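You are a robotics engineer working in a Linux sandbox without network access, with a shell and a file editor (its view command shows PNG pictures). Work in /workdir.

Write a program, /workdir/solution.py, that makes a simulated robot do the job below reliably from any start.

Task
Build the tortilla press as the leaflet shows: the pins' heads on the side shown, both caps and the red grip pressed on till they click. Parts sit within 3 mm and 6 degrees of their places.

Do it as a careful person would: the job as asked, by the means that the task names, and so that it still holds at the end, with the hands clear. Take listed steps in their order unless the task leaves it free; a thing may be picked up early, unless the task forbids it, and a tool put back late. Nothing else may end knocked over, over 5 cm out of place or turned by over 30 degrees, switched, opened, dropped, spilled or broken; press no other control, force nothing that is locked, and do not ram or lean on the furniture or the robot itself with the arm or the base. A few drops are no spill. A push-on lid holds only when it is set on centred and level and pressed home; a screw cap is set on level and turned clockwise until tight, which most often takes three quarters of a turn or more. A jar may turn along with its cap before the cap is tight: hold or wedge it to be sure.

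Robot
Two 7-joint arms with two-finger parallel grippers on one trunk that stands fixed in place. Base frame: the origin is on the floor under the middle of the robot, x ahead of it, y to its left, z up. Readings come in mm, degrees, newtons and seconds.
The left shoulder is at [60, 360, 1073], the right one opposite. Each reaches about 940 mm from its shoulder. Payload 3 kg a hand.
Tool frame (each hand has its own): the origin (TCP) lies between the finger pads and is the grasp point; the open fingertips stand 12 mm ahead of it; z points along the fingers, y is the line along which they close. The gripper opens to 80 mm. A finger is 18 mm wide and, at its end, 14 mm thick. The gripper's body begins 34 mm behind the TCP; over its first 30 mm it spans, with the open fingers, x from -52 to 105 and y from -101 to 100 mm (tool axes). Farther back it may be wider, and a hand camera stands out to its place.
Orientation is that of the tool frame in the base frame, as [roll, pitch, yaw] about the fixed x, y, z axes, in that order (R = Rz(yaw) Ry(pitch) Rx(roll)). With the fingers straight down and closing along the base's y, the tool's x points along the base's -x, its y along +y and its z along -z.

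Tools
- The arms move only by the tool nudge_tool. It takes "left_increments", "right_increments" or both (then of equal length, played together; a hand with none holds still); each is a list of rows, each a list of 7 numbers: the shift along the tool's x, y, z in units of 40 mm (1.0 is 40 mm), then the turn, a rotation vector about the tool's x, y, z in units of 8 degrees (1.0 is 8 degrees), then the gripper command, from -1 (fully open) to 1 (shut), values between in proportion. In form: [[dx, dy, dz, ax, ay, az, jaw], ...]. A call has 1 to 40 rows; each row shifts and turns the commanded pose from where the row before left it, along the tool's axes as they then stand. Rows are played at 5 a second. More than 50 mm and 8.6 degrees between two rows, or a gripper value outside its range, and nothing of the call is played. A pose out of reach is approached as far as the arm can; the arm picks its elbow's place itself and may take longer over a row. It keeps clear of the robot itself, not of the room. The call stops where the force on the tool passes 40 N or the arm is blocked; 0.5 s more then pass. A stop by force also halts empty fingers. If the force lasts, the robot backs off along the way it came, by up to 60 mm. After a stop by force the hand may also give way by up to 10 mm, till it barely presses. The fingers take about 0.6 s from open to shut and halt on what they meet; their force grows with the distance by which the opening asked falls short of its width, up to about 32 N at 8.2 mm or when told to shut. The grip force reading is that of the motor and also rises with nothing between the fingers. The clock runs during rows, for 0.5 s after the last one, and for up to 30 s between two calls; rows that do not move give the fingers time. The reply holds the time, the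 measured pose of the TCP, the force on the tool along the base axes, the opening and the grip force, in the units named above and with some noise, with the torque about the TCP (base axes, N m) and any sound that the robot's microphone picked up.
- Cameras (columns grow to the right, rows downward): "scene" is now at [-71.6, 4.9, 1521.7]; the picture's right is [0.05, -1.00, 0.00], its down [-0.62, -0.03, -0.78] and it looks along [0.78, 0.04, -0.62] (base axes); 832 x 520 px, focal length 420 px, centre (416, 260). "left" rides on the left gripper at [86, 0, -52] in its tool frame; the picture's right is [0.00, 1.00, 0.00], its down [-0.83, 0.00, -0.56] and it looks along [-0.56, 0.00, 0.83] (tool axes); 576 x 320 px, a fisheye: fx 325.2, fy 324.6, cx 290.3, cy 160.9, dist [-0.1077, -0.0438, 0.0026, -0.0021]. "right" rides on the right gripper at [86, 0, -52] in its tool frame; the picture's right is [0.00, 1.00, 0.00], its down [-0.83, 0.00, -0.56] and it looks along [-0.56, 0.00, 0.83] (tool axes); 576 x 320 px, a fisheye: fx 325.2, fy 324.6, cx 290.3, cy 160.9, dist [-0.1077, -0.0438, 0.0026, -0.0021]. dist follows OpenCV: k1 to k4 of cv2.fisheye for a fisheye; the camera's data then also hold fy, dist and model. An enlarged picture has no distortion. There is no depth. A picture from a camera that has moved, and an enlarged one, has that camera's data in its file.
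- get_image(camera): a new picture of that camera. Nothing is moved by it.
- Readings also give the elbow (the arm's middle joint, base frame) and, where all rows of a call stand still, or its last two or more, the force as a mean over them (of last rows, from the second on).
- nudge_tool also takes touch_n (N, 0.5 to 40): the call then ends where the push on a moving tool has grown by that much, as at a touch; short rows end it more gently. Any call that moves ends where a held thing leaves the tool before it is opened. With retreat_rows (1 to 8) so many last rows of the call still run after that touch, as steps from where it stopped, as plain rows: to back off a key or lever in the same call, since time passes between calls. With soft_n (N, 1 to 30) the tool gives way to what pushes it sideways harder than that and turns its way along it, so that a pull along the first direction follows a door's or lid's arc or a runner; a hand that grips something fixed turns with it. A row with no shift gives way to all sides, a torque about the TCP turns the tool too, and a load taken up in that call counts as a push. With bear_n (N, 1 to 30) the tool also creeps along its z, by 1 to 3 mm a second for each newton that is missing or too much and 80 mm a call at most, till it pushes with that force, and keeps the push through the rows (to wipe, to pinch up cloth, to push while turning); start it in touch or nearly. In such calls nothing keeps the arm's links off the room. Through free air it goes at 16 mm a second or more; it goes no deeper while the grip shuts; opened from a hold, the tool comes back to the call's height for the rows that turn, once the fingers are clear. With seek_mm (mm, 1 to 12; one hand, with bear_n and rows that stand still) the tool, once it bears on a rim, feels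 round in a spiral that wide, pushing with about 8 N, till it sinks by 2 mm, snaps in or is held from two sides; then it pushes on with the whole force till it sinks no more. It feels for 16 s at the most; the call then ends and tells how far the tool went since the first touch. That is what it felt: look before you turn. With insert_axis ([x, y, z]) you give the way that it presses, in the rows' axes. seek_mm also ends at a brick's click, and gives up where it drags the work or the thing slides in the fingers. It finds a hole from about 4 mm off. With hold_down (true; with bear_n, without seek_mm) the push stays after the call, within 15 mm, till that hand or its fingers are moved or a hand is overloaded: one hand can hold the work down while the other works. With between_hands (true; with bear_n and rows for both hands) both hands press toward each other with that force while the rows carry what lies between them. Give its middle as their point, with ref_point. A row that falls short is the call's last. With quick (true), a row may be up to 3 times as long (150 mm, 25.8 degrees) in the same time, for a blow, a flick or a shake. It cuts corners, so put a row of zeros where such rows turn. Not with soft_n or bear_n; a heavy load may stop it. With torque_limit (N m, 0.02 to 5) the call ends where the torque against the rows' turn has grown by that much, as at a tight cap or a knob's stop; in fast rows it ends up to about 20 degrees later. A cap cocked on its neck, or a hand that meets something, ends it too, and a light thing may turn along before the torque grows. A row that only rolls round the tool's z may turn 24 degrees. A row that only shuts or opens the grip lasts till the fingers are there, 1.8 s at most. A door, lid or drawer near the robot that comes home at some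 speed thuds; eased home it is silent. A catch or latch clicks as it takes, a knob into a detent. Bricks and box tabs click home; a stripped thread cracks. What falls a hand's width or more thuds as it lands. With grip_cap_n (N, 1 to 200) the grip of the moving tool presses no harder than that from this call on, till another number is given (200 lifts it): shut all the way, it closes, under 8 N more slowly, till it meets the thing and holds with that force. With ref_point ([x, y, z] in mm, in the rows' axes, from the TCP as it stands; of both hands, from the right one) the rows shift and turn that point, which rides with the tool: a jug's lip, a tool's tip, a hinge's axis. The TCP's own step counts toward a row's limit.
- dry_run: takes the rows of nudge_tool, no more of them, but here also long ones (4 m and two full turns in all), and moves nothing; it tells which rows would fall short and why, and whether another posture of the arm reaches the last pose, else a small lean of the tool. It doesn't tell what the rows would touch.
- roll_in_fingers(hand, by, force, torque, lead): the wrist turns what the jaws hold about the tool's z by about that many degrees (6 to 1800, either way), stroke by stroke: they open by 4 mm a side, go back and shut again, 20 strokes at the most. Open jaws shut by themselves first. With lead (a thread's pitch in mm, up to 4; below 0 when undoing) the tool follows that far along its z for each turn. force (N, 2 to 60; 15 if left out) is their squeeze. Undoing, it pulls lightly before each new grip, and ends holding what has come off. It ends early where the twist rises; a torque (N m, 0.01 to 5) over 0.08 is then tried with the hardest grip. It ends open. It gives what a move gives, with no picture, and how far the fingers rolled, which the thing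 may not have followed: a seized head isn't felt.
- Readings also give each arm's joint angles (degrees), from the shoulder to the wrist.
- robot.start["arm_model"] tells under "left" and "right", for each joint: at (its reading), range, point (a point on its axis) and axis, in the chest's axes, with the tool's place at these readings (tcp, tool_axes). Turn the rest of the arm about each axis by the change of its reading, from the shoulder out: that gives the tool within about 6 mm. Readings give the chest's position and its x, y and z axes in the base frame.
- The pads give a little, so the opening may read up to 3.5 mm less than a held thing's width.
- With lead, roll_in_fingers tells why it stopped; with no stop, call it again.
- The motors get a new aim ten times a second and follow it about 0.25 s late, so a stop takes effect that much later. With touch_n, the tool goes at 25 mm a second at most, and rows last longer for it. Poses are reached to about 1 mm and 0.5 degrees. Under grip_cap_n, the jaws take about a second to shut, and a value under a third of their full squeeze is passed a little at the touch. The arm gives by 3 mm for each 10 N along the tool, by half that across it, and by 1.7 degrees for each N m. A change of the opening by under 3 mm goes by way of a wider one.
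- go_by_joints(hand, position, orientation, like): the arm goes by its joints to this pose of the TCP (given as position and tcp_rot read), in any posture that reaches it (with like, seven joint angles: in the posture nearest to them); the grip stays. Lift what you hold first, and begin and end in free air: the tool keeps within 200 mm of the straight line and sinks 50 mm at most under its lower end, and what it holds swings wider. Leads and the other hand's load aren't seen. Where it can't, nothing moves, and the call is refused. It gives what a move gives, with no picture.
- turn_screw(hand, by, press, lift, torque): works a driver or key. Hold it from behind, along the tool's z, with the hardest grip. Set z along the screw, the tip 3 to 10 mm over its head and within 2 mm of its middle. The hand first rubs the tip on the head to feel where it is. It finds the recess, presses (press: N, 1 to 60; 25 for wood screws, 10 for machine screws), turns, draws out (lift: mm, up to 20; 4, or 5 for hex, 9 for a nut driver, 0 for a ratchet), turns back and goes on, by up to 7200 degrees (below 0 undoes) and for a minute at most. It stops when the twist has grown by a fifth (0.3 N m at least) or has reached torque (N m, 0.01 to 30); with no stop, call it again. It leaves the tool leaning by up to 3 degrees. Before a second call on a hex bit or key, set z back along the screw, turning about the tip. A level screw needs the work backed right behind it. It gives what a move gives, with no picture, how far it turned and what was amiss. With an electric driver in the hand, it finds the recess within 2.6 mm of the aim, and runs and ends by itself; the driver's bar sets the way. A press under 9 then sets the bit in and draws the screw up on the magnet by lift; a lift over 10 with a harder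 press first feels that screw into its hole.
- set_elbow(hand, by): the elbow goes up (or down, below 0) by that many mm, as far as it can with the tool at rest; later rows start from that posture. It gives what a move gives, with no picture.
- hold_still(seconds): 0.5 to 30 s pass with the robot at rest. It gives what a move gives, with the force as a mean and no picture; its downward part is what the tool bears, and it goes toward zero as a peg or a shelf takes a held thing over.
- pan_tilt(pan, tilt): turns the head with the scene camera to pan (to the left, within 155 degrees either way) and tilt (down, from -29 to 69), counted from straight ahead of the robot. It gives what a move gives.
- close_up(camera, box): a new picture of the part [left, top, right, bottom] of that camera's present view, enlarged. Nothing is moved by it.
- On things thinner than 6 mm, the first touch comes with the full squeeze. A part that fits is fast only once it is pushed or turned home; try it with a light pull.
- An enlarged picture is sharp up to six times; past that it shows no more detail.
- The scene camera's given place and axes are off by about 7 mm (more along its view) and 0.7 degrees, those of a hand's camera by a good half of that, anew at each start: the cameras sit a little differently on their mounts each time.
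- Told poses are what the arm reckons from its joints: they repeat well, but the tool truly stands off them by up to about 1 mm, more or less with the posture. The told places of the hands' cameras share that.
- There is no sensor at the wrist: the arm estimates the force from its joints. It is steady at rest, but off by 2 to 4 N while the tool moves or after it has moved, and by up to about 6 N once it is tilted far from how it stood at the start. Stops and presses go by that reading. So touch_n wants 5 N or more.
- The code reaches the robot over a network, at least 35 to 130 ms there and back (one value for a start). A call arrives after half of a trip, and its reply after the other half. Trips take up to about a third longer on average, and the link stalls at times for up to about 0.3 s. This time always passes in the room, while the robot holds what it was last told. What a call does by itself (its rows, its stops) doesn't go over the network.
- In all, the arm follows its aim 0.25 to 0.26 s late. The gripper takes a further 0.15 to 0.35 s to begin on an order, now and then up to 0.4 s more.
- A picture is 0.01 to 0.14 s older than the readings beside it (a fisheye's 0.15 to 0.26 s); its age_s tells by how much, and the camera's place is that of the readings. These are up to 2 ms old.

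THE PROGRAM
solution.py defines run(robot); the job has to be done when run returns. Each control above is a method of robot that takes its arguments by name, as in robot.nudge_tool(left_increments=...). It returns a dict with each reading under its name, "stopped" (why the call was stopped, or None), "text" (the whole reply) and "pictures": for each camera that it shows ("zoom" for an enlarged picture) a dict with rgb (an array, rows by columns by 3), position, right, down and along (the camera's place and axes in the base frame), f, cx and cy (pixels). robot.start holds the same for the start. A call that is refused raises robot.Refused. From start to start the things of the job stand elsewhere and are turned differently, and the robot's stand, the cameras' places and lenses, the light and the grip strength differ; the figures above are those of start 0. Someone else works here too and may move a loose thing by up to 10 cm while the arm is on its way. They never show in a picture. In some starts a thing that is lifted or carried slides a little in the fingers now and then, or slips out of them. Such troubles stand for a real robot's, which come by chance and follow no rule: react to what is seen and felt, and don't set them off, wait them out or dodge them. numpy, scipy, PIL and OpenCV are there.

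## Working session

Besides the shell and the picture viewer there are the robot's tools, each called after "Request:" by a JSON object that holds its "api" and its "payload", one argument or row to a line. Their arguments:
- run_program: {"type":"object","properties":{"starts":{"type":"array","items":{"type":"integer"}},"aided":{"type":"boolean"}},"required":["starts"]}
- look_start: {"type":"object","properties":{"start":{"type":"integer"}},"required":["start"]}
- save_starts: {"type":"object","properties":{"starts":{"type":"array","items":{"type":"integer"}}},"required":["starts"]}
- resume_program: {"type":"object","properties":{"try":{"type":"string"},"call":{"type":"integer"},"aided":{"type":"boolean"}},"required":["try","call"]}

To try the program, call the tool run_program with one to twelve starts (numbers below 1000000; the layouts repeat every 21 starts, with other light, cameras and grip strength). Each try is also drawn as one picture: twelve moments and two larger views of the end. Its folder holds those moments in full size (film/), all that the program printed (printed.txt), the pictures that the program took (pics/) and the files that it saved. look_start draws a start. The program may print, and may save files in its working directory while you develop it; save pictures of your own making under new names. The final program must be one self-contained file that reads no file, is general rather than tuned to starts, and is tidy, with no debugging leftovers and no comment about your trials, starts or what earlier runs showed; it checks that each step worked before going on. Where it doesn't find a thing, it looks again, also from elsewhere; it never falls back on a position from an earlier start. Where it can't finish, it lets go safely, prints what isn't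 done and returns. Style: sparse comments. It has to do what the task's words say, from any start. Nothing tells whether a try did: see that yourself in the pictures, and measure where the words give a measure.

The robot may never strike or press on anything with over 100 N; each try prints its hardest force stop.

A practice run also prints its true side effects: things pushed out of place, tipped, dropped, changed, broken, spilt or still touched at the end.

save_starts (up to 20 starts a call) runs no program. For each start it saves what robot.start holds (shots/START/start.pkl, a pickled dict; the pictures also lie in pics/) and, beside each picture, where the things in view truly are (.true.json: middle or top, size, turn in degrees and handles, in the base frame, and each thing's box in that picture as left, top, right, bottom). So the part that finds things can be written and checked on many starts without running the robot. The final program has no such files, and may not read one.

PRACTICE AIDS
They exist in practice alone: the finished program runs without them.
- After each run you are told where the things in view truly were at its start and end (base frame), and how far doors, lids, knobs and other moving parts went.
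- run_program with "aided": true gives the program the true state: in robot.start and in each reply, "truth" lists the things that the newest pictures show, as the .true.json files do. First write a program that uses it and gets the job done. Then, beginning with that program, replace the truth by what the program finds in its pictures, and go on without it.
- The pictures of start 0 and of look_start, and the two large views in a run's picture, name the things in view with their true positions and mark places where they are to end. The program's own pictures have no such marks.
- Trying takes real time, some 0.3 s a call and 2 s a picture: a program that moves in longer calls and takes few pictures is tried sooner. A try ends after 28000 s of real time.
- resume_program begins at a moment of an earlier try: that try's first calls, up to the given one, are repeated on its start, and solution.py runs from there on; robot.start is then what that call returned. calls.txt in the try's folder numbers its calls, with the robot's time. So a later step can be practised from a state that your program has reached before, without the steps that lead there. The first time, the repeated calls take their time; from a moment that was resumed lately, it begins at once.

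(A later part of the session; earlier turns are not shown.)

```bash
cd /workdir; cat dev.py vf.py ck.py lg.sh; ls runs | tail -15; ls runs/029_start48 | head -40; du -sh runs
```

```text
import os, pickle, time, traceback, re
np.set_printoptions(precision=1, suppress=True, linewidth=200)
DEV = dict(n=0, job=None, fits=[], truth={}, depth=0, t=0)
def say(*a): print(f"[{DEV['n']} {DEV['t']:.0f}s]", *a, flush=True)
def pp(T): return f"{T[:3,3]} r{turn_of(T)}"
_call = Body.call
def call(self, name, **k):
    DEV['n'] += 1
    before = [(a.joints, a.pose) for a in self.arms]
    r = _call(self, name, **k)
    DEV['reply'] = r
    if name == 'nudge_tool': DEV.setdefault('moves', []).append((DEV['n'], before, k, [(a.joints, a.pose) for a in self.arms], r['stopped']))
    DEV['t'] = r.get('t', DEV['t'])
    if r.get('truth'):
        DEV['truth'] = r['truth']
    extra = [l for l in r['text'].split('\n') if not re.match(r'(t|left_|right_|chest|head pan|stops so|left joints|right joints)', l) or re.match('th', l)]
    if name == 'nudge_tool':
        arms = [a for a in self.arms if a.side + '_increments' in k]
        o = {x: v for x, v in k.items() if 'increments' not in x}
        extra = [e for e in extra if not e.startswith('stopped in')]
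        if (o and 'grip_cap_n' not in o) or extra or r['stopped'] or DEV.get('loud') or any(norm(a.force) > 8 for a in arms):
            say('  nudge', len(k[arms[0].side + '_increments']), o or '', *[f"{a.side[0]} {a.pose[:3,3]} F{a.force} w{a.opening:.1f}" for a in arms], (r['stopped'] or '')[:70], *extra)
    elif name not in ('close_up', 'get_image'): say('  ', name, *extra)
    return r
Body.call = call
_init = Shot.__init__
def init(self, *a, **k):
    _init(self, *a, **k); self.n = DEV['n']
Shot.__init__ = init
_fit = fit
def name_of(shape): return next((k for k, v in SHAPES.items() if v is shape), 'fingers')
def overlay(shot, shape, T, cover):
    im = shot.rgb.copy(); p, n, w = shot.edges(shape, T, cover, 500)
    if len(p):
        for q, a in zip(shot.project(apply(T, p)), w): cv2.circle(im, tuple(np.round(q * 8).astype(int)), 6, (0, 255, 0) if a == 1 else (0, 160, 255), -1, cv2.LINE_AA, 3)
    return im
def fit(shots, shape, T, sigmas, reach, axes=np.eye(3), prior=None, pivot=None, cover=lambda T: ()):
    U, s = _fit(shots, shape, T, sigmas, reach, axes, prior, pivot, cover)
    if shots[0].size[0] < 1000:
        DEV['fits'].append(dict(shots=[dict(n=h.n, f=h.f, centre=h.centre, pose=h.pose, grey=h.grey, screen=[('hand' if a is HAND else 'knuckle' if a is KNUCKLE else name_of(a), a.lo, b) for a, b in h.screen]) for h in shots],
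                                kind=name_of(shape), T=T, U=U, support=s, sigmas=sigmas, reach=reach, axes=axes, prior=prior, pivot=pivot, cover=[(name_of(a), b) for a, b in cover(U)]))
        if traceback.extract_stack()[-2].name != 'settle':
            say('  fit', traceback.extract_stack()[-2].name, name_of(shape), [h.n for h in shots], f'{s:.2f}', 'moved', (U - T)[:3, 3] @ axes, turn_of(U @ inv(T)) @ axes)
    return U, s
def truth_of(thing):
    c = apply(thing.pose, thing.shape.centre)
    L = [t for t in DEV['truth'] if t['name'].split()[-1] == thing.kind]
    if not L: return ''
    t = min(L, key=lambda t: norm(np.array(t['centre']) - c)); return f"err {c - t['centre']} yaw {wrap(yaw_of(thing.pose) - t['yaw'], 90):.0f} tilt {t['tilt']}"
_match = Room.match
def match(self, shot, thing, *a, **k):
    T, m = _match(self, shot, thing, *a, **k)
    if shot.size[0] < 1000: say('  match', thing.kind, f'{m:.2f}', (T - a[0])[:3, 3], turn_of(T @ inv(a[0])))
    return T, m
Room.match = match
def traced(cls, name, after=None):
    f = getattr(cls, name)
    def g(self, *a, **k):
        say(name, *[getattr(x, 'side', getattr(x, 'kind', x)) for x in a if isinstance(x, (Arm, Thing, str, int, float))])
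        r = f(self, *a, **k)
        if after: after(self, r, *a)
        return r
    setattr(cls, name, g)
def things(self, *a):
    say('   top', round(self.room.top, 1), 'front', self.room.front, 'right', self.room.right)
    for t in self.room.things: say('   ', t.kind, 'LOST' if t.local is None else f'{t.pose[:3,3]} {yaw_of(t.pose):.0f} {truth_of(t)}')
traced(Worker, 'first_look', things); traced(Worker, 'overview', things)
traced(Worker, 'inspect', lambda s, r, arm, t, *a: say('   ->', t.pose[:3, 3], f'{yaw_of(t.pose):.1f}', truth_of(t)))
traced(Worker, 'pick', lambda s, r, arm, t, *a: say('   holds', t.kind, f'w {arm.opening}', t.local[:3, 3], 'joints', arm.joints))
traced(Builder, 'sight', lambda s, r, arm, seat: say('   in base', pp(inv(SEATS[seat][0]) @ inv(s.base.pose) @ arm.load.pose), truth_of(arm.load), '| base', truth_of(s.base)))
traced(Builder, 'measure', lambda s, r, shot, t, seat: say('   error', seat, r, *s.error(t, seat), truth_of(t), '| base', truth_of(s.base)))
for n in ('put_down', 'slide_base', 'locate', 'let_go', 'free_hands', 'look_about'): traced(Worker, n)
for n in ('make_room', 'draw_out', 'draw_rest', 'slide_in', 'back_pin', 'straighten', 'review', 'butt_lever'): traced(Builder, n)
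_press = Builder.press
def press(self, *a):
    say('press'); DEV['loud'] = 0; r = _press(self, *a); DEV['loud'] = 0; return r
Builder.press = press
_follow = Body.follow
def follow(self, arm, path):
    try: return _follow(self, arm, path)
    finally:
        q = arm.posture(path[-1])
        g = DEV['job'].plan.link_gap(arm, arm.joints) if DEV['job'].room.right else 99
        if q is None or norm(arm.elbow(q) - arm.elbow(arm.joints)) > 110 or g < 15: say('   DRIFT', arm.side, arm.joints, 'planned', q, f'gap {g:.0f}')
Body.follow = follow
_sb = Setback.__init__
def sb(self, *a):
    _sb(self, *a); say('SETBACK', *a); DEV.setdefault('sb', []).append((DEV['n'], *a))
Setback.__init__ = sb
def snapshot(J):
    R = J.room; idx = lambda t: None if t is None else R.things.index(t)
    return dict(n=DEV['n'], start=DEV['start'], room=(R.top, R.front, R.right), scene=J.body.scene, scene_error=J.body.scene_error,
                things=[(t.local, getattr(t.carrier, 'side', 'base') if t.carrier else None) for t in R.things],
                arms=[(a.mount, a.asked, idx(a.load), a.width) for a in J.body.arms], fitted={k: idx(t) for k, t in J.fitted.items()})
def restore(J, S):
    R = J.room; R.top, R.front, R.right = S['room']; J.body.scene, J.body.scene_error = S['scene'], S['scene_error']
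    for t, (l, c) in zip(R.things, S['things']): t.local, t.carrier = l, c and getattr(J, c)
    for a, (m, k, l, w) in zip(J.body.arms, S['arms']): a.mount, a.asked, a.load, a.width = m, k, None if l is None else R.things[l], w
    J.fitted = {k: R.things[i] for k, i in S['fitted'].items()}
_step = Builder.step
def step(self, seat):
    if seat == DEV.get('until'): raise KeyboardInterrupt
    say('STEP', seat, f'cpu {time.process_time():.0f}')
    pickle.dump(snapshot(self), open(f"ck_{seat.replace(' ', '_')}_{DEV['n']}.pkl", 'wb'))
    return _step(self, seat)
Builder.step = step
def run(robot):
    cfg = open('/workdir/dev.cfg').read().split('\n') if os.path.exists('/workdir/dev.cfg') else ['', '']
    DEV['until'] = cfg[1]
    if cfg[0] and 'arm_model' not in robot.start or cfg[0] and robot.start.get('t', 1) > 0:
        
        def when(p):
            n = p[:-4].split('_')[-1]
            return abs(float(next(l.split()[1] for l in open(os.path.dirname(p) + '/calls.txt') if l.split()[0] == n)) - robot.start['t'])
        S = pickle.load(open(min(cfg[0].split(), key=when), 'rb')); robot.start = S['start']; DEV['n'] = S['n']
        J = Builder(robot); restore(J, S); J.ready = True; J.body.call('hold_still', seconds=0.5)
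    else: J = Builder(robot)
    DEV['start'] = robot.start; DEV['job'] = J
    if os.path.exists('/workdir/hook.py'): exec(open('/workdir/hook.py').read(), globals())
    try: J.build()
    except KeyboardInterrupt: say('until')
    except Exception: print(traceback.format_exc()[-500:])
    pickle.dump(DEV['fits'], open('fits.pkl', 'wb')); pickle.dump((robot.start['arm_model'], DEV.get('moves')), open('moves.pkl', 'wb')); print(('.' * 99 + '\n') * 20); say('END', len(J.fitted), [f'{n} {s[:44]}' for n, s in DEV.get('sb', []) if 'left the tool' not in s], f'cpu {time.process_time():.0f}')
import sys,pickle,glob
exec(''.join(open(f).read() for f in sorted(glob.glob('/workdir/src/[a-h]_*.py'))))
np.set_printoptions(precision=2, suppress=True, linewidth=200)
def shp(n,lo=None): return HAND if n=='hand' else KNUCKLE if n=='knuckle' else finger_shape(2*(-lo[1]-27)) if n=='fingers' else SHAPES[n]
def load_shot(run,d):
    p=[picfile(run,d['n'])]
    s=Shot(cv2.imread(p[0])[...,::-1].copy(),d['f'],d['centre'],d['pose'],d['grey'],[(shp(a,lo),b) for a,lo,b in d['screen']]); s.n=d['n']; return s
def picfile(run,n):
    calls=[int(l.split()[0]) for l in open(run+'/calls.txt') if 'close_up' in l]; files=sorted(glob.glob(run+'/pics/*_zoom.png'),key=lambda f:int(f.split('/')[-1].split('_')[0]))
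    return dict(zip(calls[::-1],files[::-1]))[n]
def draw(im,shot,shape,T,cover,col=None):
    p,n,w=shot.edges(shape,T,cover,500)
    if len(p):
        for q,a in zip(shot.project(apply(T,p)),w): cv2.circle(im,tuple(np.round(q*8).astype(int)),7,col or ((0,255,0) if a==1 else (0,160,255)),-1,cv2.LINE_AA,3)
def sheet(ims,name='pics/a.png',cols=3,h=520):
    ims=[cv2.resize(i,(int(i.shape[1]*h/i.shape[0]),h),interpolation=cv2.INTER_AREA) for i in ims]
    rows=[np.hstack(ims[k:k+cols]) for k in range(0,len(ims),cols)]; W=max(r.shape[1] for r in rows)
    cv2.imwrite(name,np.vstack([np.pad(r,((0,0),(0,W-r.shape[1]),(0,0))) for r in rows])[...,::-1])
def fits(run): return pickle.load(open(f'{run}/fits.pkl','rb'))
if __name__=='__main__':
    run=glob.glob(f'runs/{sys.argv[1]}*')[0]; F=fits(run); ims=[]
    for n in map(int,sys.argv[2:]):
        best={}
        for f in F:
            for d in f['shots']:
                if d['n']==n and (f['kind'] not in best or f['support']>best[f['kind']][0]['support']): best[f['kind']]=f,d
        im=None
        for k,(f,d) in best.items():
            s=load_shot(run,d); im=s.rgb.copy() if im is None else im
            if k!='fingers': draw(im,s,SHAPES[k],f['U'],[(shp(a),b) for a,b in f['cover']])
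        if im is None: im=cv2.imread(picfile(run,n))[...,::-1].copy()
        cv2.putText(im,str(n),(5,25),0,.8,(255,255,0),2); ims.append(im)
    sheet(ims,cols=3 if len(ims)!=4 else 2,h=520 if len(ims)>2 else 700)
import sys,pickle,glob,time
src=''.join(open(f).read() for f in sorted(glob.glob('/workdir/src/[a-h]_*.py')))
exec(compile(src,'sol','exec'))
np.set_printoptions(precision=1, suppress=True, linewidth=200)
class R0:
    class Refused(Exception): pass
def load(path):
    S=pickle.load(open(path,'rb')); r=R0(); r.start=S['start']; J=Builder(r)
    R = J.room; R.top, R.front, R.right = S['room']; J.body.scene, J.body.scene_error = S['scene'], S['scene_error']
    for t, (l, c) in zip(R.things, S['things']): t.local, t.carrier = l, c and getattr(J, c)
    for a, (m, k, l, w) in zip(J.body.arms, S['arms']): a.mount, a.asked, a.load, a.width = m, k, None if l is None else R.things[l], w
    J.fitted = {k: R.things[i] for k, i in S['fitted'].items()}
    return J
def cks(run,seat): return sorted(glob.glob(f'/workdir/runs/{run}*/ck_{seat}_*.pkl'),key=lambda p:int(p.split('_')[-1][:-4]))
def desc(T):
    z=T[:3,2]; x=T[:3,0]; y=T[:3,1]
    return 'h%.0f t%.0f l%.0f'%(np.degrees(np.arctan2(y[0],-y[1]))+0,np.degrees(np.arcsin(-x[2]/max(np.hypot(x[2],z[2]),1e-9))),np.degrees(np.arcsin(y[2])))
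#!/bin/bash
# usage: lg.sh run from to [width]
awk -v a=$2 -v b=$3 '{ if (match($0,/^\[[0-9]+/)) n=substr($0,2,RLENGTH-1)+0; if (n>=a && n<=b) print }' runs/$1*/printed.txt | grep -v "^Setback\|^\.\.\.\." | sed -e 's/(right hand)//; s/(left hand)//; s/the force on the tool changed by as much as was asked.*/TOUCH/; s/the force on the tool changed by as mu/TOUCH/; s/  */ /g; s/{.touch_n.: \([0-9]*\)}/t\1/' | cut -c1-${4:-170}
026_start45
027_start43
028_start26
029_start42
029_start44
029_start46
029_start47
029_start48
029_start50
029_start51
029_start52
029_start54
029_start55
029_start56
029_start57
calls.txt
ck_block_186.pkl
ck_block_208.pkl
ck_block_230.pkl
ck_grip_1017.pkl
ck_grip_1120.pkl
ck_grip_1224.pkl
ck_grip_598.pkl
ck_grip_711.pkl
ck_grip_819.pkl
ck_high_cap_335.pkl
ck_high_cap_375.pkl
ck_high_cap_503.pkl
ck_high_cap_545.pkl
ck_high_pin_288.pkl
ck_high_pin_310.pkl
ck_lever_259.pkl
ck_low_cap_137.pkl
ck_low_pin_37.pkl
ck_low_pin_76.pkl
ck_plate_12.pkl
film
film.png
fits.pkl
moves.pkl
pics
printed.txt
solution.py
5.4G	runs
```

```bash
cd /workdir; df -h . | tail -1; grep -n "SETBACK\|STEP" runs/029_start48/printed.txt | cut -c1-140; ./lg.sh 029_start48 590 730 190
```

```text
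/dev/vda        252G  6.8G   75G   9% /
21:[12 11s] STEP plate cpu 9
45:[37 72s] STEP low pin cpu 11
64:[65 138s] SETBACK the base met something
89:[76 150s] STEP low pin cpu 15
140:[137 273s] STEP low cap cpu 20
188:[186 380s] STEP block cpu 24
200:[197 402s] SETBACK the left hand did not get to its place (stopped in row 17 (left hand): the held thing left the tool; the commanded po
204:[197 402s] SETBACK the block has slipped out of the hand
233:[208 414s] STEP block cpu 26
245:[219 434s] SETBACK the left hand did not get to its place (stopped in row 11 (left hand): the held thing left the tool; the commanded po
249:[219 434s] SETBACK the block has slipped out of the hand
278:[230 446s] STEP block cpu 28
311:[259 491s] STEP lever cpu 30
344:[288 542s] STEP high pin cpu 32
354:[298 559s] SETBACK the right hand did not get to its place (stopped in row 7 (right hand): the held thing left the tool; the commanded p
357:[298 559s] SETBACK the pin has slipped out of the hand
393:[310 576s] STEP high pin cpu 34
435:[335 626s] STEP high cap cpu 36
465:[365 690s] SETBACK the left hand did not get to its place (stopped in row 14 (left hand): the held thing left the tool; the commanded po
469:[365 690s] SETBACK the cap has slipped out of the hand
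507:[375 705s] STEP high cap cpu 41
603:[494 938s] SETBACK the left hand did not get to its place (stopped in row 12 (left hand): the held thing left the tool; the commanded po
606:[494 938s] SETBACK the cap has slipped out of the hand
643:[503 949s] STEP high cap cpu 57
675:[534 1002s] SETBACK the right hand did not get to its place (stopped in row 11 (right hand): the held thing left the tool; the commanded
678:[534 1002s] SETBACK the cap has slipped out of the hand
716:[545 1014s] STEP high cap cpu 62
765:[598 1137s] STEP grip cpu 66
866:[694 1240s] SETBACK the grip does not go in
915:[711 1271s] STEP grip cpu 74
996:[810 1456s] SETBACK the right hand did not get to its place (stopped in row 20 (right hand): the held thing left the tool; the commanded
999:[810 1456s] SETBACK the grip has slipped out of the hand
1039:[819 1464s] STEP grip cpu 94
1198:[1000 1728s] SETBACK the grip does not go in
1247:[1017 1758s] STEP grip cpu 123
1332:[1103 1850s] SETBACK the grip does not go in
1381:[1120 1880s] STEP grip cpu 130
1466:[1207 1972s] SETBACK the grip does not go in
1515:[1224 2002s] STEP grip cpu 138
[591 1122s] nudge 12 t8 l [ 751.6 93.1 1015.8] F[ 0. -0.1 1. ] w21.1 
[592 1125s] nudge 11 t7 l [ 751.4 89.8 1015. ] F[-0.3 3. 0.9] w21.1 heard: snap
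[595 1132s] let_go left base 70
[598 1137s] fit refit base [598] 0.85 moved [-0.2 0.1 0.2] [-0.1 0.2 0.2]
[598 1137s] measure cap high cap
[598 1137s] fit refit cap [598] 0.95 moved [-0.1 0.5 0.1] [-0.1 -0.1 0.1]
[598 1137s] error high cap True [ 0.1 -0.4 -0.4] 0.0962333407374176 err [ 0.1 -1. 1.2] yaw 0 tilt 90 | base err [-0.8 -0.8 1.9] yaw 0 tilt 0
[598 1137s] STEP grip cpu 66
[598 1137s] pick right grip
[600 1146s] inspect right grip 14
[601 1146s] match grip 0.79 [ 1.6 0.3 -0.4] [-0. -0.1 -0. ]
[601 1146s] match grip 0.68 [ 1.6 0.3 -0.4] [-0.1 -0.1 -0. ]
[601 1146s] -> [ 625.9 -274. 929.9] 8.7 err [-0.1 1. 0.9] yaw -0 tilt 90
[602 1148s] inspect right grip 5
[603 1148s] match grip 0.82 [ 0.1 -0.3 0.1] [-0.1 0.1 -0. ]
[603 1148s] -> [ 626. -274.3 930. ] 8.7 err [-0. 0.7 1. ] yaw -0 tilt 90
[606 1153s] nudge 11 t8 r [ 621.4 -275.1 931.8] F[ 1.3 -1.3 1.3] w44.0 
[609 1158s] holds grip w 27.4 [-4.6 -0. 1.9] joints [ 14.8 11.7 -6.3 121.9 2. 46.4 -1.5]
[609 1158s] press
[609 1158s] slide_in right grip -3 -5.5
[611 1168s] sight right grip
[612 1168s] fit refit base [612] 0.91 moved [1.4 1.5 0.6] [ 0. 0. -0.2]
[612 1168s] fit refit lever [612] 0.53 moved [ 0. -0.5 0. ] [-0. 0. 0.2]
[613 1168s] fit sight base [613] 0.75 moved [-0.7 1.1 -0. ] [0. 0. 0.1]
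[614 1168s] fit best_fit grip [614, 612, 613] 0.92 moved [-0.1 0. 0.1] [-0.1 -0.1 0.2]
[614 1168s] fit best_fit grip [614, 612, 613] 0.92 moved [ 1.2 0. -1.2] [-0.1 -0.1 0.2]
[614 1168s] fit best_fit grip [614, 612, 613] 0.65 moved [ 0.3 -0.2 2.9] [-0.1 4. 0.7]
[614 1168s] in base [-45.5 -1.1 -1.6] r[ 0.1 0. -0.3] err [-0.1 0.4 1.1] yaw -17 tilt 90 | base err [0.7 0.6 2.5] yaw -0 tilt 0
[615 1170s] sight right grip
[616 1170s] fit refit base [616] 0.89 moved [0.3 0.1 0.2] [ 0. 0. -0.1]
[616 1170s] fit refit lever [616] 0.51 moved [ 0. 0.2 -0. ] [-0. 0. -0.1]
[617 1170s] fit sight base [617] 0.77 moved [-0.4 1.4 -0. ] [ 0. -0. 0.1]
[618 1170s] fit best_fit grip [618, 616, 617] 0.92 moved [ 0. 0. -0.] [-0. -0. 0.]
[618 1170s] fit best_fit grip [618, 616, 617] 0.92 moved [ 0. 0. -0.] [-0. -0. 0.]
[618 1170s] fit best_fit grip [618, 616, 617] 0.41 moved [-0. -0.1 0.9] [-0.4 0.3 0.1]
[618 1170s] in base [-35.4 -0.5 -0.2] r[ 0.1 -0. -0.2] err [0.3 0.2 0.7] yaw -13 tilt 90 | base err [0.9 0.7 2.7] yaw -0 tilt 0
[622 1176s] nudge 23 t8 r [ 462.5 49.9 1012.4] F[-1.8 -1.8 -0.1] w27.4 stopped in row 9 : TOUCHc
[624 1178s] sight right grip
[625 1178s] fit refit base [625] 0.93 moved [-0.2 -0.4 0.3] [ 0. 0. -0.1]
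[625 1178s] fit refit lever [625] 0.62 moved [ 0. -0.4 0. ] [-0. -0. 0.2]
[626 1178s] fit sight base [626] 0.77 moved [-0.7 1.5 -0. ] [ 0. -0. 0.]
[627 1178s] fit best_fit grip [627, 625, 626] 0.91 moved [-0. -0. 0.] [ 0. 0. -0.]
[627 1178s] fit best_fit grip [627, 625, 626] 0.91 moved [ 1.3 -0. -1.3] [ 0. 0. -0.]
[627 1178s] fit best_fit grip [627, 625, 626] 0.47 moved [-0.6 -0.2 2.6] [-0.3 2.7 0.4]
[627 1178s] in base [-43.1 0.2 0.4] r[ 0.5 0.1 -0.2] err [ 0.3 -0.2 1.6] yaw -4 tilt 90 | base err [0.7 0.2 3. ] yaw -0 tilt 0
[629 1182s] nudge 24 t8 r [ 462.2 48.9 1011.8] F[-2.2 -1. -1.2] w27.4 stopped in row 10 : TOUCH
[631 1184s] sight right grip
[632 1184s] fit refit base [632] 0.91 moved [-0. -0. -0.1] [ 0. -0. -0.1]
[632 1184s] fit refit lever [632] 0.31 moved [ 0. 0.4 -0. ] [ 0. -0. -0.2]
[633 1184s] fit sight base [633] 0.75 moved [-0.7 1.4 -0. ] [ 0. -0. 0.]
[634 1184s] fit best_fit grip [634, 632, 633] 0.93 moved [0. 0. 0.] [-0. 0. 0.]
[634 1184s] fit best_fit grip [634, 632, 633] 0.93 moved [0. 0. 0.] [-0. 0. 0.]
[634 1184s] fit best_fit grip [634, 632, 633] 0.46 moved [-0.5 -0.3 2.4] [-0.3 2.6 0.5]
[634 1184s] in base [-43.2 -0.8 0.6] r[ 0. -0. -0.1] err [0.2 0. 0.7] yaw -11 tilt 90 | base err [0.7 0.2 2.9] yaw -0 tilt 0
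[640 1192s] nudge 24 t8 r [ 462.3 48.3 1013.4] F[-0.4 0.4 -0.2] w27.4 stopped in row 9 : TOUCHc
[642 1194s] sight right grip
[643 1194s] fit refit base [643] 0.90 moved [-0. 0.1 -0.2] [ 0. -0. -0.]
[643 1194s] fit refit lever [643] 0.27 moved [0. 0.4 0. ] [ 0. -0. -0.2]
[644 1194s] fit sight base [644] 0.75 moved [-0.4 1.2 -0. ] [ 0. -0. -0.]
[645 1194s] fit best_fit grip [645, 643, 644] 0.92 moved [ 0. -0. -0.2] [ 0. -0.2 0. ]
[645 1194s] fit best_fit grip [645, 643, 644] 0.92 moved [ 0. -0. -0.2] [ 0. -0.2 0. ]
[645 1194s] fit best_fit grip [645, 643, 644] 0.46 moved [-0.5 -0.2 2.5] [-0.5 2.5 0.4]
[645 1194s] in base [-43.5 -0.8 -0.1] r[ 0.1 -0.6 0.3] err [-0.1 0.2 0.8] yaw 14 tilt 90 | base err [0.6 0.3 2.7] yaw -0 tilt 0
[651 1202s] nudge 24 t8 r [ 462.4 48.5 1010.3] F[-1.4 -2.5 0.5] w27.4 stopped in row 9 : TOUCHc
[653 1204s] sight right grip
[654 1204s] fit refit base [654] 0.94 moved [ 0.1 -0.4 0.1] [ 0. 0. -0.]
[654 1204s] fit refit lever [654] 0.00 moved [0. 0. 0.] [-0. -0. -0.]
[655 1204s] fit sight base [655] 0.74 moved [-0.9 1.3 -0. ] [ 0. -0. -0.]
[656 1204s] fit best_fit grip [656, 654, 655] 0.91 moved [-0.1 0. 3.4] [-0. 1.5 -0. ]
[656 1204s] fit best_fit grip [656, 654, 655] 0.91 moved [ 1.2 0. -0.5] [-0. 1.5 -0. ]
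[656 1204s] fit best_fit grip [656, 654, 655] 0.44 moved [-0.6 -0.1 2.2] [-0.5 1.8 0.1]
[656 1204s] in base [-43. -0.8 -3.2] r[-0.2 1.7 0.4] err [ 0.4 -0.2 0.9] yaw -14 tilt 88 | base err [ 0.7 -0.1 2.8] yaw -0 tilt 0
[657 1206s] sight right grip
[658 1206s] fit refit base [658] 0.90 moved [-0.2 0.3 -0.1] [-0. -0. -0.]
[658 1206s] fit refit lever [658] 0.43 moved [ 0. -0.5 0. ] [-0. -0. 0.2]
[659 1206s] fit sight base [659] 0.75 moved [-0.6 1.2 -0. ] [ 0. -0. -0.]
[660 1206s] fit best_fit grip [660, 658, 659] 0.88 moved [ 0. 0. -0.] [-0. 0. 0.]
[660 1206s] fit best_fit grip [660, 658, 659] 0.88 moved [ 0. 0. -0.] [-0. 0. 0.]
[660 1206s] fit best_fit grip [660, 658, 659] 0.39 moved [-0.7 -0.1 1.5] [-1. -0.1 0. ]
[660 1206s] in base [-35.2 -1. 0.5] r[ 0. -0.1 -0.1] err [0.1 0.8 1.5] yaw 42 tilt 90 | base err [0.5 0.1 2.7] yaw -0 tilt 0
[664 1212s] nudge 24 t8 r [ 462.3 50.2 1015.5] F[-1.3 -0.9 -0.1] w27.4 stopped in row 10 : TOUCH
[666 1214s] sight right grip
[667 1214s] fit refit base [667] 0.94 moved [0.2 0.2 0.1] [ 0. 0. -0.]
[667 1214s] fit refit lever [667] 0.30 moved [ 0. 0.4 -0. ] [-0. -0. -0.2]
[668 1214s] fit sight base [668] 0.75 moved [-0.3 1.4 -0. ] [ 0. -0. -0.]
[669 1214s] fit best_fit grip [669, 667, 668] 0.90 moved [-0. 0. 0.] [ 0. 0. -0.]
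[669 1214s] fit best_fit grip [669, 667, 668] 0.90 moved [ 1.3 0. -1.3] [ 0. 0. -0.]
[669 1214s] fit best_fit grip [669, 667, 668] 0.39 moved [-0.4 -0.2 1.1] [-1.4 -0.1 0.3]
[669 1214s] in base [-43.9 -1.1 -0.3] r[ 0. -0. 0.2] err [0.5 0.2 0.8] yaw -14 tilt 90 | base err [0.7 0.4 2.9] yaw -0 tilt 0
[673 1220s] nudge 24 t8 r [ 462.5 47.5 1014.6] F[-1.2 -0.4 -2.3] w27.4 stopped in row 10 : TOUCH
[675 1222s] sight right grip
[676 1222s] fit refit base [676] 0.92 moved [-0.2 -0.2 -0.1] [-0. 0. 0.]
[676 1222s] fit refit lever [676] 0.38 moved [-0. -0.1 -0. ] [ 0. -0. 0.1]
[677 1222s] fit sight base [677] 0.73 moved [-0.6 1.1 -0. ] [ 0. -0. 0.]
[678 1222s] fit best_fit grip [678, 676, 677] 0.90 moved [ 0. -0. -0.] [-0. -0. -0.]
[678 1222s] fit best_fit grip [678, 676, 677] 0.90 moved [ 0. -0. -0.] [-0. -0. -0.]
[678 1222s] fit best_fit grip [678, 676, 677] 0.38 moved [ 0.4 0.2 -2. ] [-0.3 -0.4 -0.1]
[678 1222s] in base [-43.4 -0.2 -0.2] r[-0. 0.1 -0.3] err [-0.2 0.8 0.9] yaw -6 tilt 90 | base err [0.5 0.2 2.8] yaw -0 tilt 0
[684 1230s] nudge 24 t8 r [ 462.3 48.6 1017.8] F[-1. -1.7 -0.8] w27.4 stopped in row 10 : TOUCH
[686 1232s] sight right grip
[687 1232s] fit refit base [687] 0.88 moved [ 0.2 -0.2 0. ] [0. 0. 0.1]
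[687 1232s] fit refit lever [687] 0.39 moved [0. 0.2 0. ] [-0. 0. -0.1]
[688 1232s] fit sight base [688] 0.75 moved [-0.8 1.3 -0. ] [ 0. -0. 0.]
[689 1232s] fit best_fit grip [689, 687, 688] 0.89 moved [-0. -0. 0.] [ 0. 0. -0.]
[689 1232s] fit best_fit grip [689, 687, 688] 0.89 moved [-0. -0. 0.] [ 0. 0. -0.]
[689 1232s] fit best_fit grip [689, 687, 688] 0.39 moved [-0.3 -0.3 1.4] [-0.9 0.4 0.3]
[689 1232s] in base [-43.9 -0.2 -1. ] r[ 0.1 -0. 0.1] err [-0.5 0.4 1.1] yaw 42 tilt 90 | base err [0.7 0. 2.8] yaw -0 tilt 0
[693 1239s] nudge 24 t8 r [ 462.5 48.1 1012.7] F[-1. -1. -0.2] w27.4 stopped in row 9 : TOUCHc
[694 1240s] SETBACK the grip does not go in
[694 1240s] free_hands
[695 1242s] put_down right
[696 1242s] fit best_fit grip [696] 0.96 moved [ 0. 0. -0.] [-0. 0. 0.]
[696 1242s] fit best_fit grip [696] 0.96 moved [ 0. 0. -0.] [-0. 0. 0.]
[696 1242s] fit best_fit grip [696] 0.36 moved [ 0.6 -0. -2.1] [ 0.2 -0.1 -0. ]
[698 1254s] nudge 17 t6 r [592.2 176.9 935.9] F[-2.2 -2. 2.5] w27.4 
[698 1254s] let_go right
[700 1258s] let_go right
[703 1266s] overview
[707 1266s] top 916.3 front 502.0 right -560.0
[707 1266s] leaflet [787.9 260.2 917.6] 2 
[707 1266s] base [647.9 43.8 916.6] -1 err [0.7 0. 2.8] yaw -0 tilt 0
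[707 1266s] plate [630.7 44.5 949.4] -1 err [0.7 0.6 1.4] yaw -0 tilt 0
[707 1266s] block [702.4 43.1 984.5] 178 err [1.4 0.1 1.5] yaw -1 tilt 0
[707 1266s] lever [ 636.5 43.7 1010.6] -1 err [-0.5 1.7 1.6] yaw 2 tilt 90
[707 1266s] grip [597. 175. 930.3] 0 err [0. 2. 1.3] yaw -45 tilt 90
[707 1266s] rest [ 801.7 -305.7 916.3] 123 
[707 1266s] cap [539.2 90.3 978.5] -91 err [0.2 0.3 1.5] yaw -0 tilt 90
[707 1266s] cap [ 753.9 85. 1010. ] -91 err [ 0.9 -1. 2. ] yaw -0 tilt 90
[707 1266s] pin [539.7 44.6 979.5] 90 err [1.7 0.2 2.5] yaw 1 tilt 90
[707 1266s] pin [ 753.6 39. 1009.9] 89 err [ 1.6 -0.3 1.9] yaw -0 tilt 90
[707 1266s] review
[707 1266s] locate base
[708 1271s] inspect left base 25 0.7
[709 1271s] match base 0.83 [1. 0.3 0. ] [ 0.1 -0.2 0.3]
[711 1271s] -> [648.8 44.4 916.3] -1.0 err [1.2 0.4 2.5] yaw -0 tilt 0
[711 1271s] measure plate plate
[711 1271s] fit refit plate [709] 0.84 moved [ 0.2 -0.8 -0. ] [-0. -0. -0.1]
[711 1271s] error plate True [ 0.9 -0.6 0.2] 0.11128672736440098 err [1.3 0.1 0.9] yaw 0 tilt 0 | base err [1.2 0.4 2.5] yaw -0 tilt 0
[711 1271s] measure pin low pin
[711 1271s] fit refit pin [709] 0.89 moved [-0.8 0.9 -0. ] [ 0.1 -0. -0.3]
[711 1271s] error low pin True [0.3 0.5 0.6] 1.5014533370379037 err [ 1.3 -0.2 1.5] yaw 1 tilt 90 | base err [1.2 0.4 2.5] yaw -0 tilt 0
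[711 1271s] measure cap low cap
[711 1271s] fit refit cap [709] 0.75 moved [-1.2 0.1 -0. ] [-0. 13.4 0.5]
[711 1271s] error low cap True [-1.6 0.3 0. ] 0.5387312284038979 err [-0.7 0.3 0.6] yaw 1 tilt 90 | base err [1.2 0.4 2.5] yaw -0 tilt 0
[711 1271s] measure block block
[711 1271s] fit refit block [709] 0.88 moved [-0.5 -0.3 0.4] [-0.4 -0. 0.7]
[711 1271s] error block True [ 0.3 -0. 0.4] 0.5196967265745787 err [1.3 0.4 2. ] yaw -0 tilt 0 | base err [1.2 0.4 2.5] yaw -0 tilt 0
[711 1271s] measure lever lever
[711 1271s] fit refit lever [709] 0.81 moved [-1.5 -1.6 0.8] [ 0.3 -0.4 1.1]
[711 1271s] error lever True [-1.9 -2.3 0.8] 1.146172032068867 err [-1.8 0.3 1.9] yaw 3 tilt 90 | base err [1.2 0.4 2.5] yaw -0 tilt 0
[711 1271s] measure pin high pin
[711 1271s] fit refit pin [709] 0.91 moved [ 0.6 -0.4 0.1] [-0.1 1. -0.1]
[711 1271s] error high pin True [ 1.3 -0.4 -0.9] 0.21574604292617106 err [2.4 0.1 2.4] yaw 0 tilt 90 | base err [1.2 0.4 2.5] yaw -0 tilt 0
[711 1271s] measure cap high cap
[711 1271s] fit refit cap [709] 0.84 moved [ 0.6 -0. 0.1] [-0.1 1.2 0.1]
[711 1271s] error high cap True [ 0.7 -0.4 -0.3] 0.24033741521481383 err [ 1.6 -0.2 2.7] yaw 0 tilt 90 | base err [1.2 0.4 2.5] yaw -0 tilt 0
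[711 1271s] STEP grip cpu 74
[711 1271s] locate grip
[712 1280s] inspect left grip 25 0.7
[713 1280s] match grip 0.77 [ 1.8 -1.8 0.2] [ 0.1 -0.3 0.4]
[713 1280s] match grip 0.66 [ 1.8 -1.8 0.2] [ 0.1 -0.3 0.4]
[713 1280s] -> [598.8 173.2 930.4] 0.4 err [1.8 0.2 1.4] yaw -45 tilt 90
[713 1280s] make_room grip
[713 1280s] slide_base -6.661338147750939e-15 -61.752467929767306
[714 1289s] inspect left base 10
[715 1289s] match base 0.85 [ 0.2 -0.2 -1.4] [-0. -0. 0.1]
[716 1289s] -> [648.9 44. 914.5] -0.9 err [ 1.1 -0. 0.7] yaw 0 tilt 0
[718 1294s] nudge 13 t8 l [ 687.9 42.9 1012.7] F[0.1 0.1 3.2] w79.9 
[721 1303s] nudge 17 l [ 685.4 -19.2 1012.8] F[ 3. 14.1 0.4] w33.7 
[721 1303s] let_go left
[723 1308s] locate base
[724 1311s] inspect left base 25 0.7
[725 1311s] match base 0.76 [ 2.5 12.7 1.2] [ 0. -0.2 -10.5]
[727 1311s] -> [649. -6.1 916.1] -11.3 err [ 1.5 -0.2 2.3] yaw -0 tilt 0
[729 1319s] inspect right base 10
[730 1319s] match base 0.86 [-1.3 0.1 -1.3] [-0.1 0.1 -0.2]
```

```bash
cd /workdir; grep -n "lever" runs/029_start48/printed.txt | sed -n 1,40p | cut -c1-200 | grep -v "match\|LOST" | tail -25; python3 vf.py 029_start48 612 613 709 711
```

```text
327:[277 523s]   fit best_fit lever [277, 275, 276] 0.73 moved [-0.3  0.3  2.7] [-0.   2.8 -0.3]
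329:[279 526s] sight right lever
332:[282 526s]   fit best_fit lever [282, 280, 281] 0.90 moved [-0.  0.  0.] [-0.  0.  0.]
333:[282 526s]   fit best_fit lever [282, 280, 281] 0.90 moved [-0.  0.  0.] [-0.  0.  0.]
334:[282 526s]   fit best_fit lever [282, 280, 281] 0.81 moved [ 1.7  0.  -2.7] [-0.  -2.9 -0. ]
337:[283 532s] butt_lever right
341:[288 542s] measure lever lever
342:[288 542s]   fit refit lever [288] 0.82 moved [ 0.1  0.3 -0. ] [0.4 0.2 0. ]
343:[288 542s]    error lever True [-0.5 -0.   0.3] 0.49250455373488417 err [1.2 0.2 1. ] yaw -1 tilt 90 | base err [1.3 0.7 1.8] yaw -0 tilt 0
366:[306 570s]     lever [ 632.2    8.2 1009.6] 2 err [1.2 0.2 0.6] yaw -1 tilt 90
390:[310 576s] measure lever lever
391:[310 576s]   fit refit lever [308] 0.94 moved [-0.5 -0.6  0.2] [-0.9  0.4  0. ]
392:[310 576s]    error lever True [-1.  -0.6  0.2] 1.009065241041325 err [ 1.1 -1.   1.2] yaw -1 tilt 90 | base err [2.1 0.1 2.3] yaw -0 tilt 0
477:[371 698s]     lever [ 630.7    9.4 1009.8] 2 err [-0.3  1.4  0.8] yaw -1 tilt 90
501:[375 705s] measure lever lever
502:[375 705s]   fit refit lever [373] 0.94 moved [0.3 0.6 0.3] [-0.8  0.3  0.7]
503:[375 705s]    error lever True [-0.1  0.6  0.3] 0.8747112997472692 err [2.  0.3 1.1] yaw 0 tilt 90 | base err [2.1 0.2 2.1] yaw -0 tilt 0
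613:[499 943s]     lever [ 631.3   76.7 1010.4] 14 err [ 3.3 -8.3  1.4] yaw -23 tilt 90
637:[503 949s] measure lever lever
638:[503 949s]   fit refit lever [501] 0.49 moved [1.4 3.7 0. ] [ 0.5 -0.2  0.2]
639:[503 949s]    error lever False [-0.5 -0.   0. ] 0.34676195694953454 err [ 3.3 -8.1  1. ] yaw -23 tilt 90 | base err [ 1.4 -0.2  2.3] yaw 1 tilt 0
686:[541 1009s]     lever [ 636.8   44.4 1010.1] -1 err [1.8 4.4 1.1] yaw 13 tilt 90
710:[545 1014s] measure lever lever
711:[545 1014s]   fit refit lever [543] 0.59 moved [-1.  -1.9 -0. ] [-0.2 -0.4  0.5]
712:[545 1014s]    error lever True [-1.5 -1.9 -0. ] 0.5054574422389316 err [0.3 2.3 1.1] yaw 13 tilt 90 | base err [ 0.9 -0.1  2.5] yaw -0 tilt 0
```

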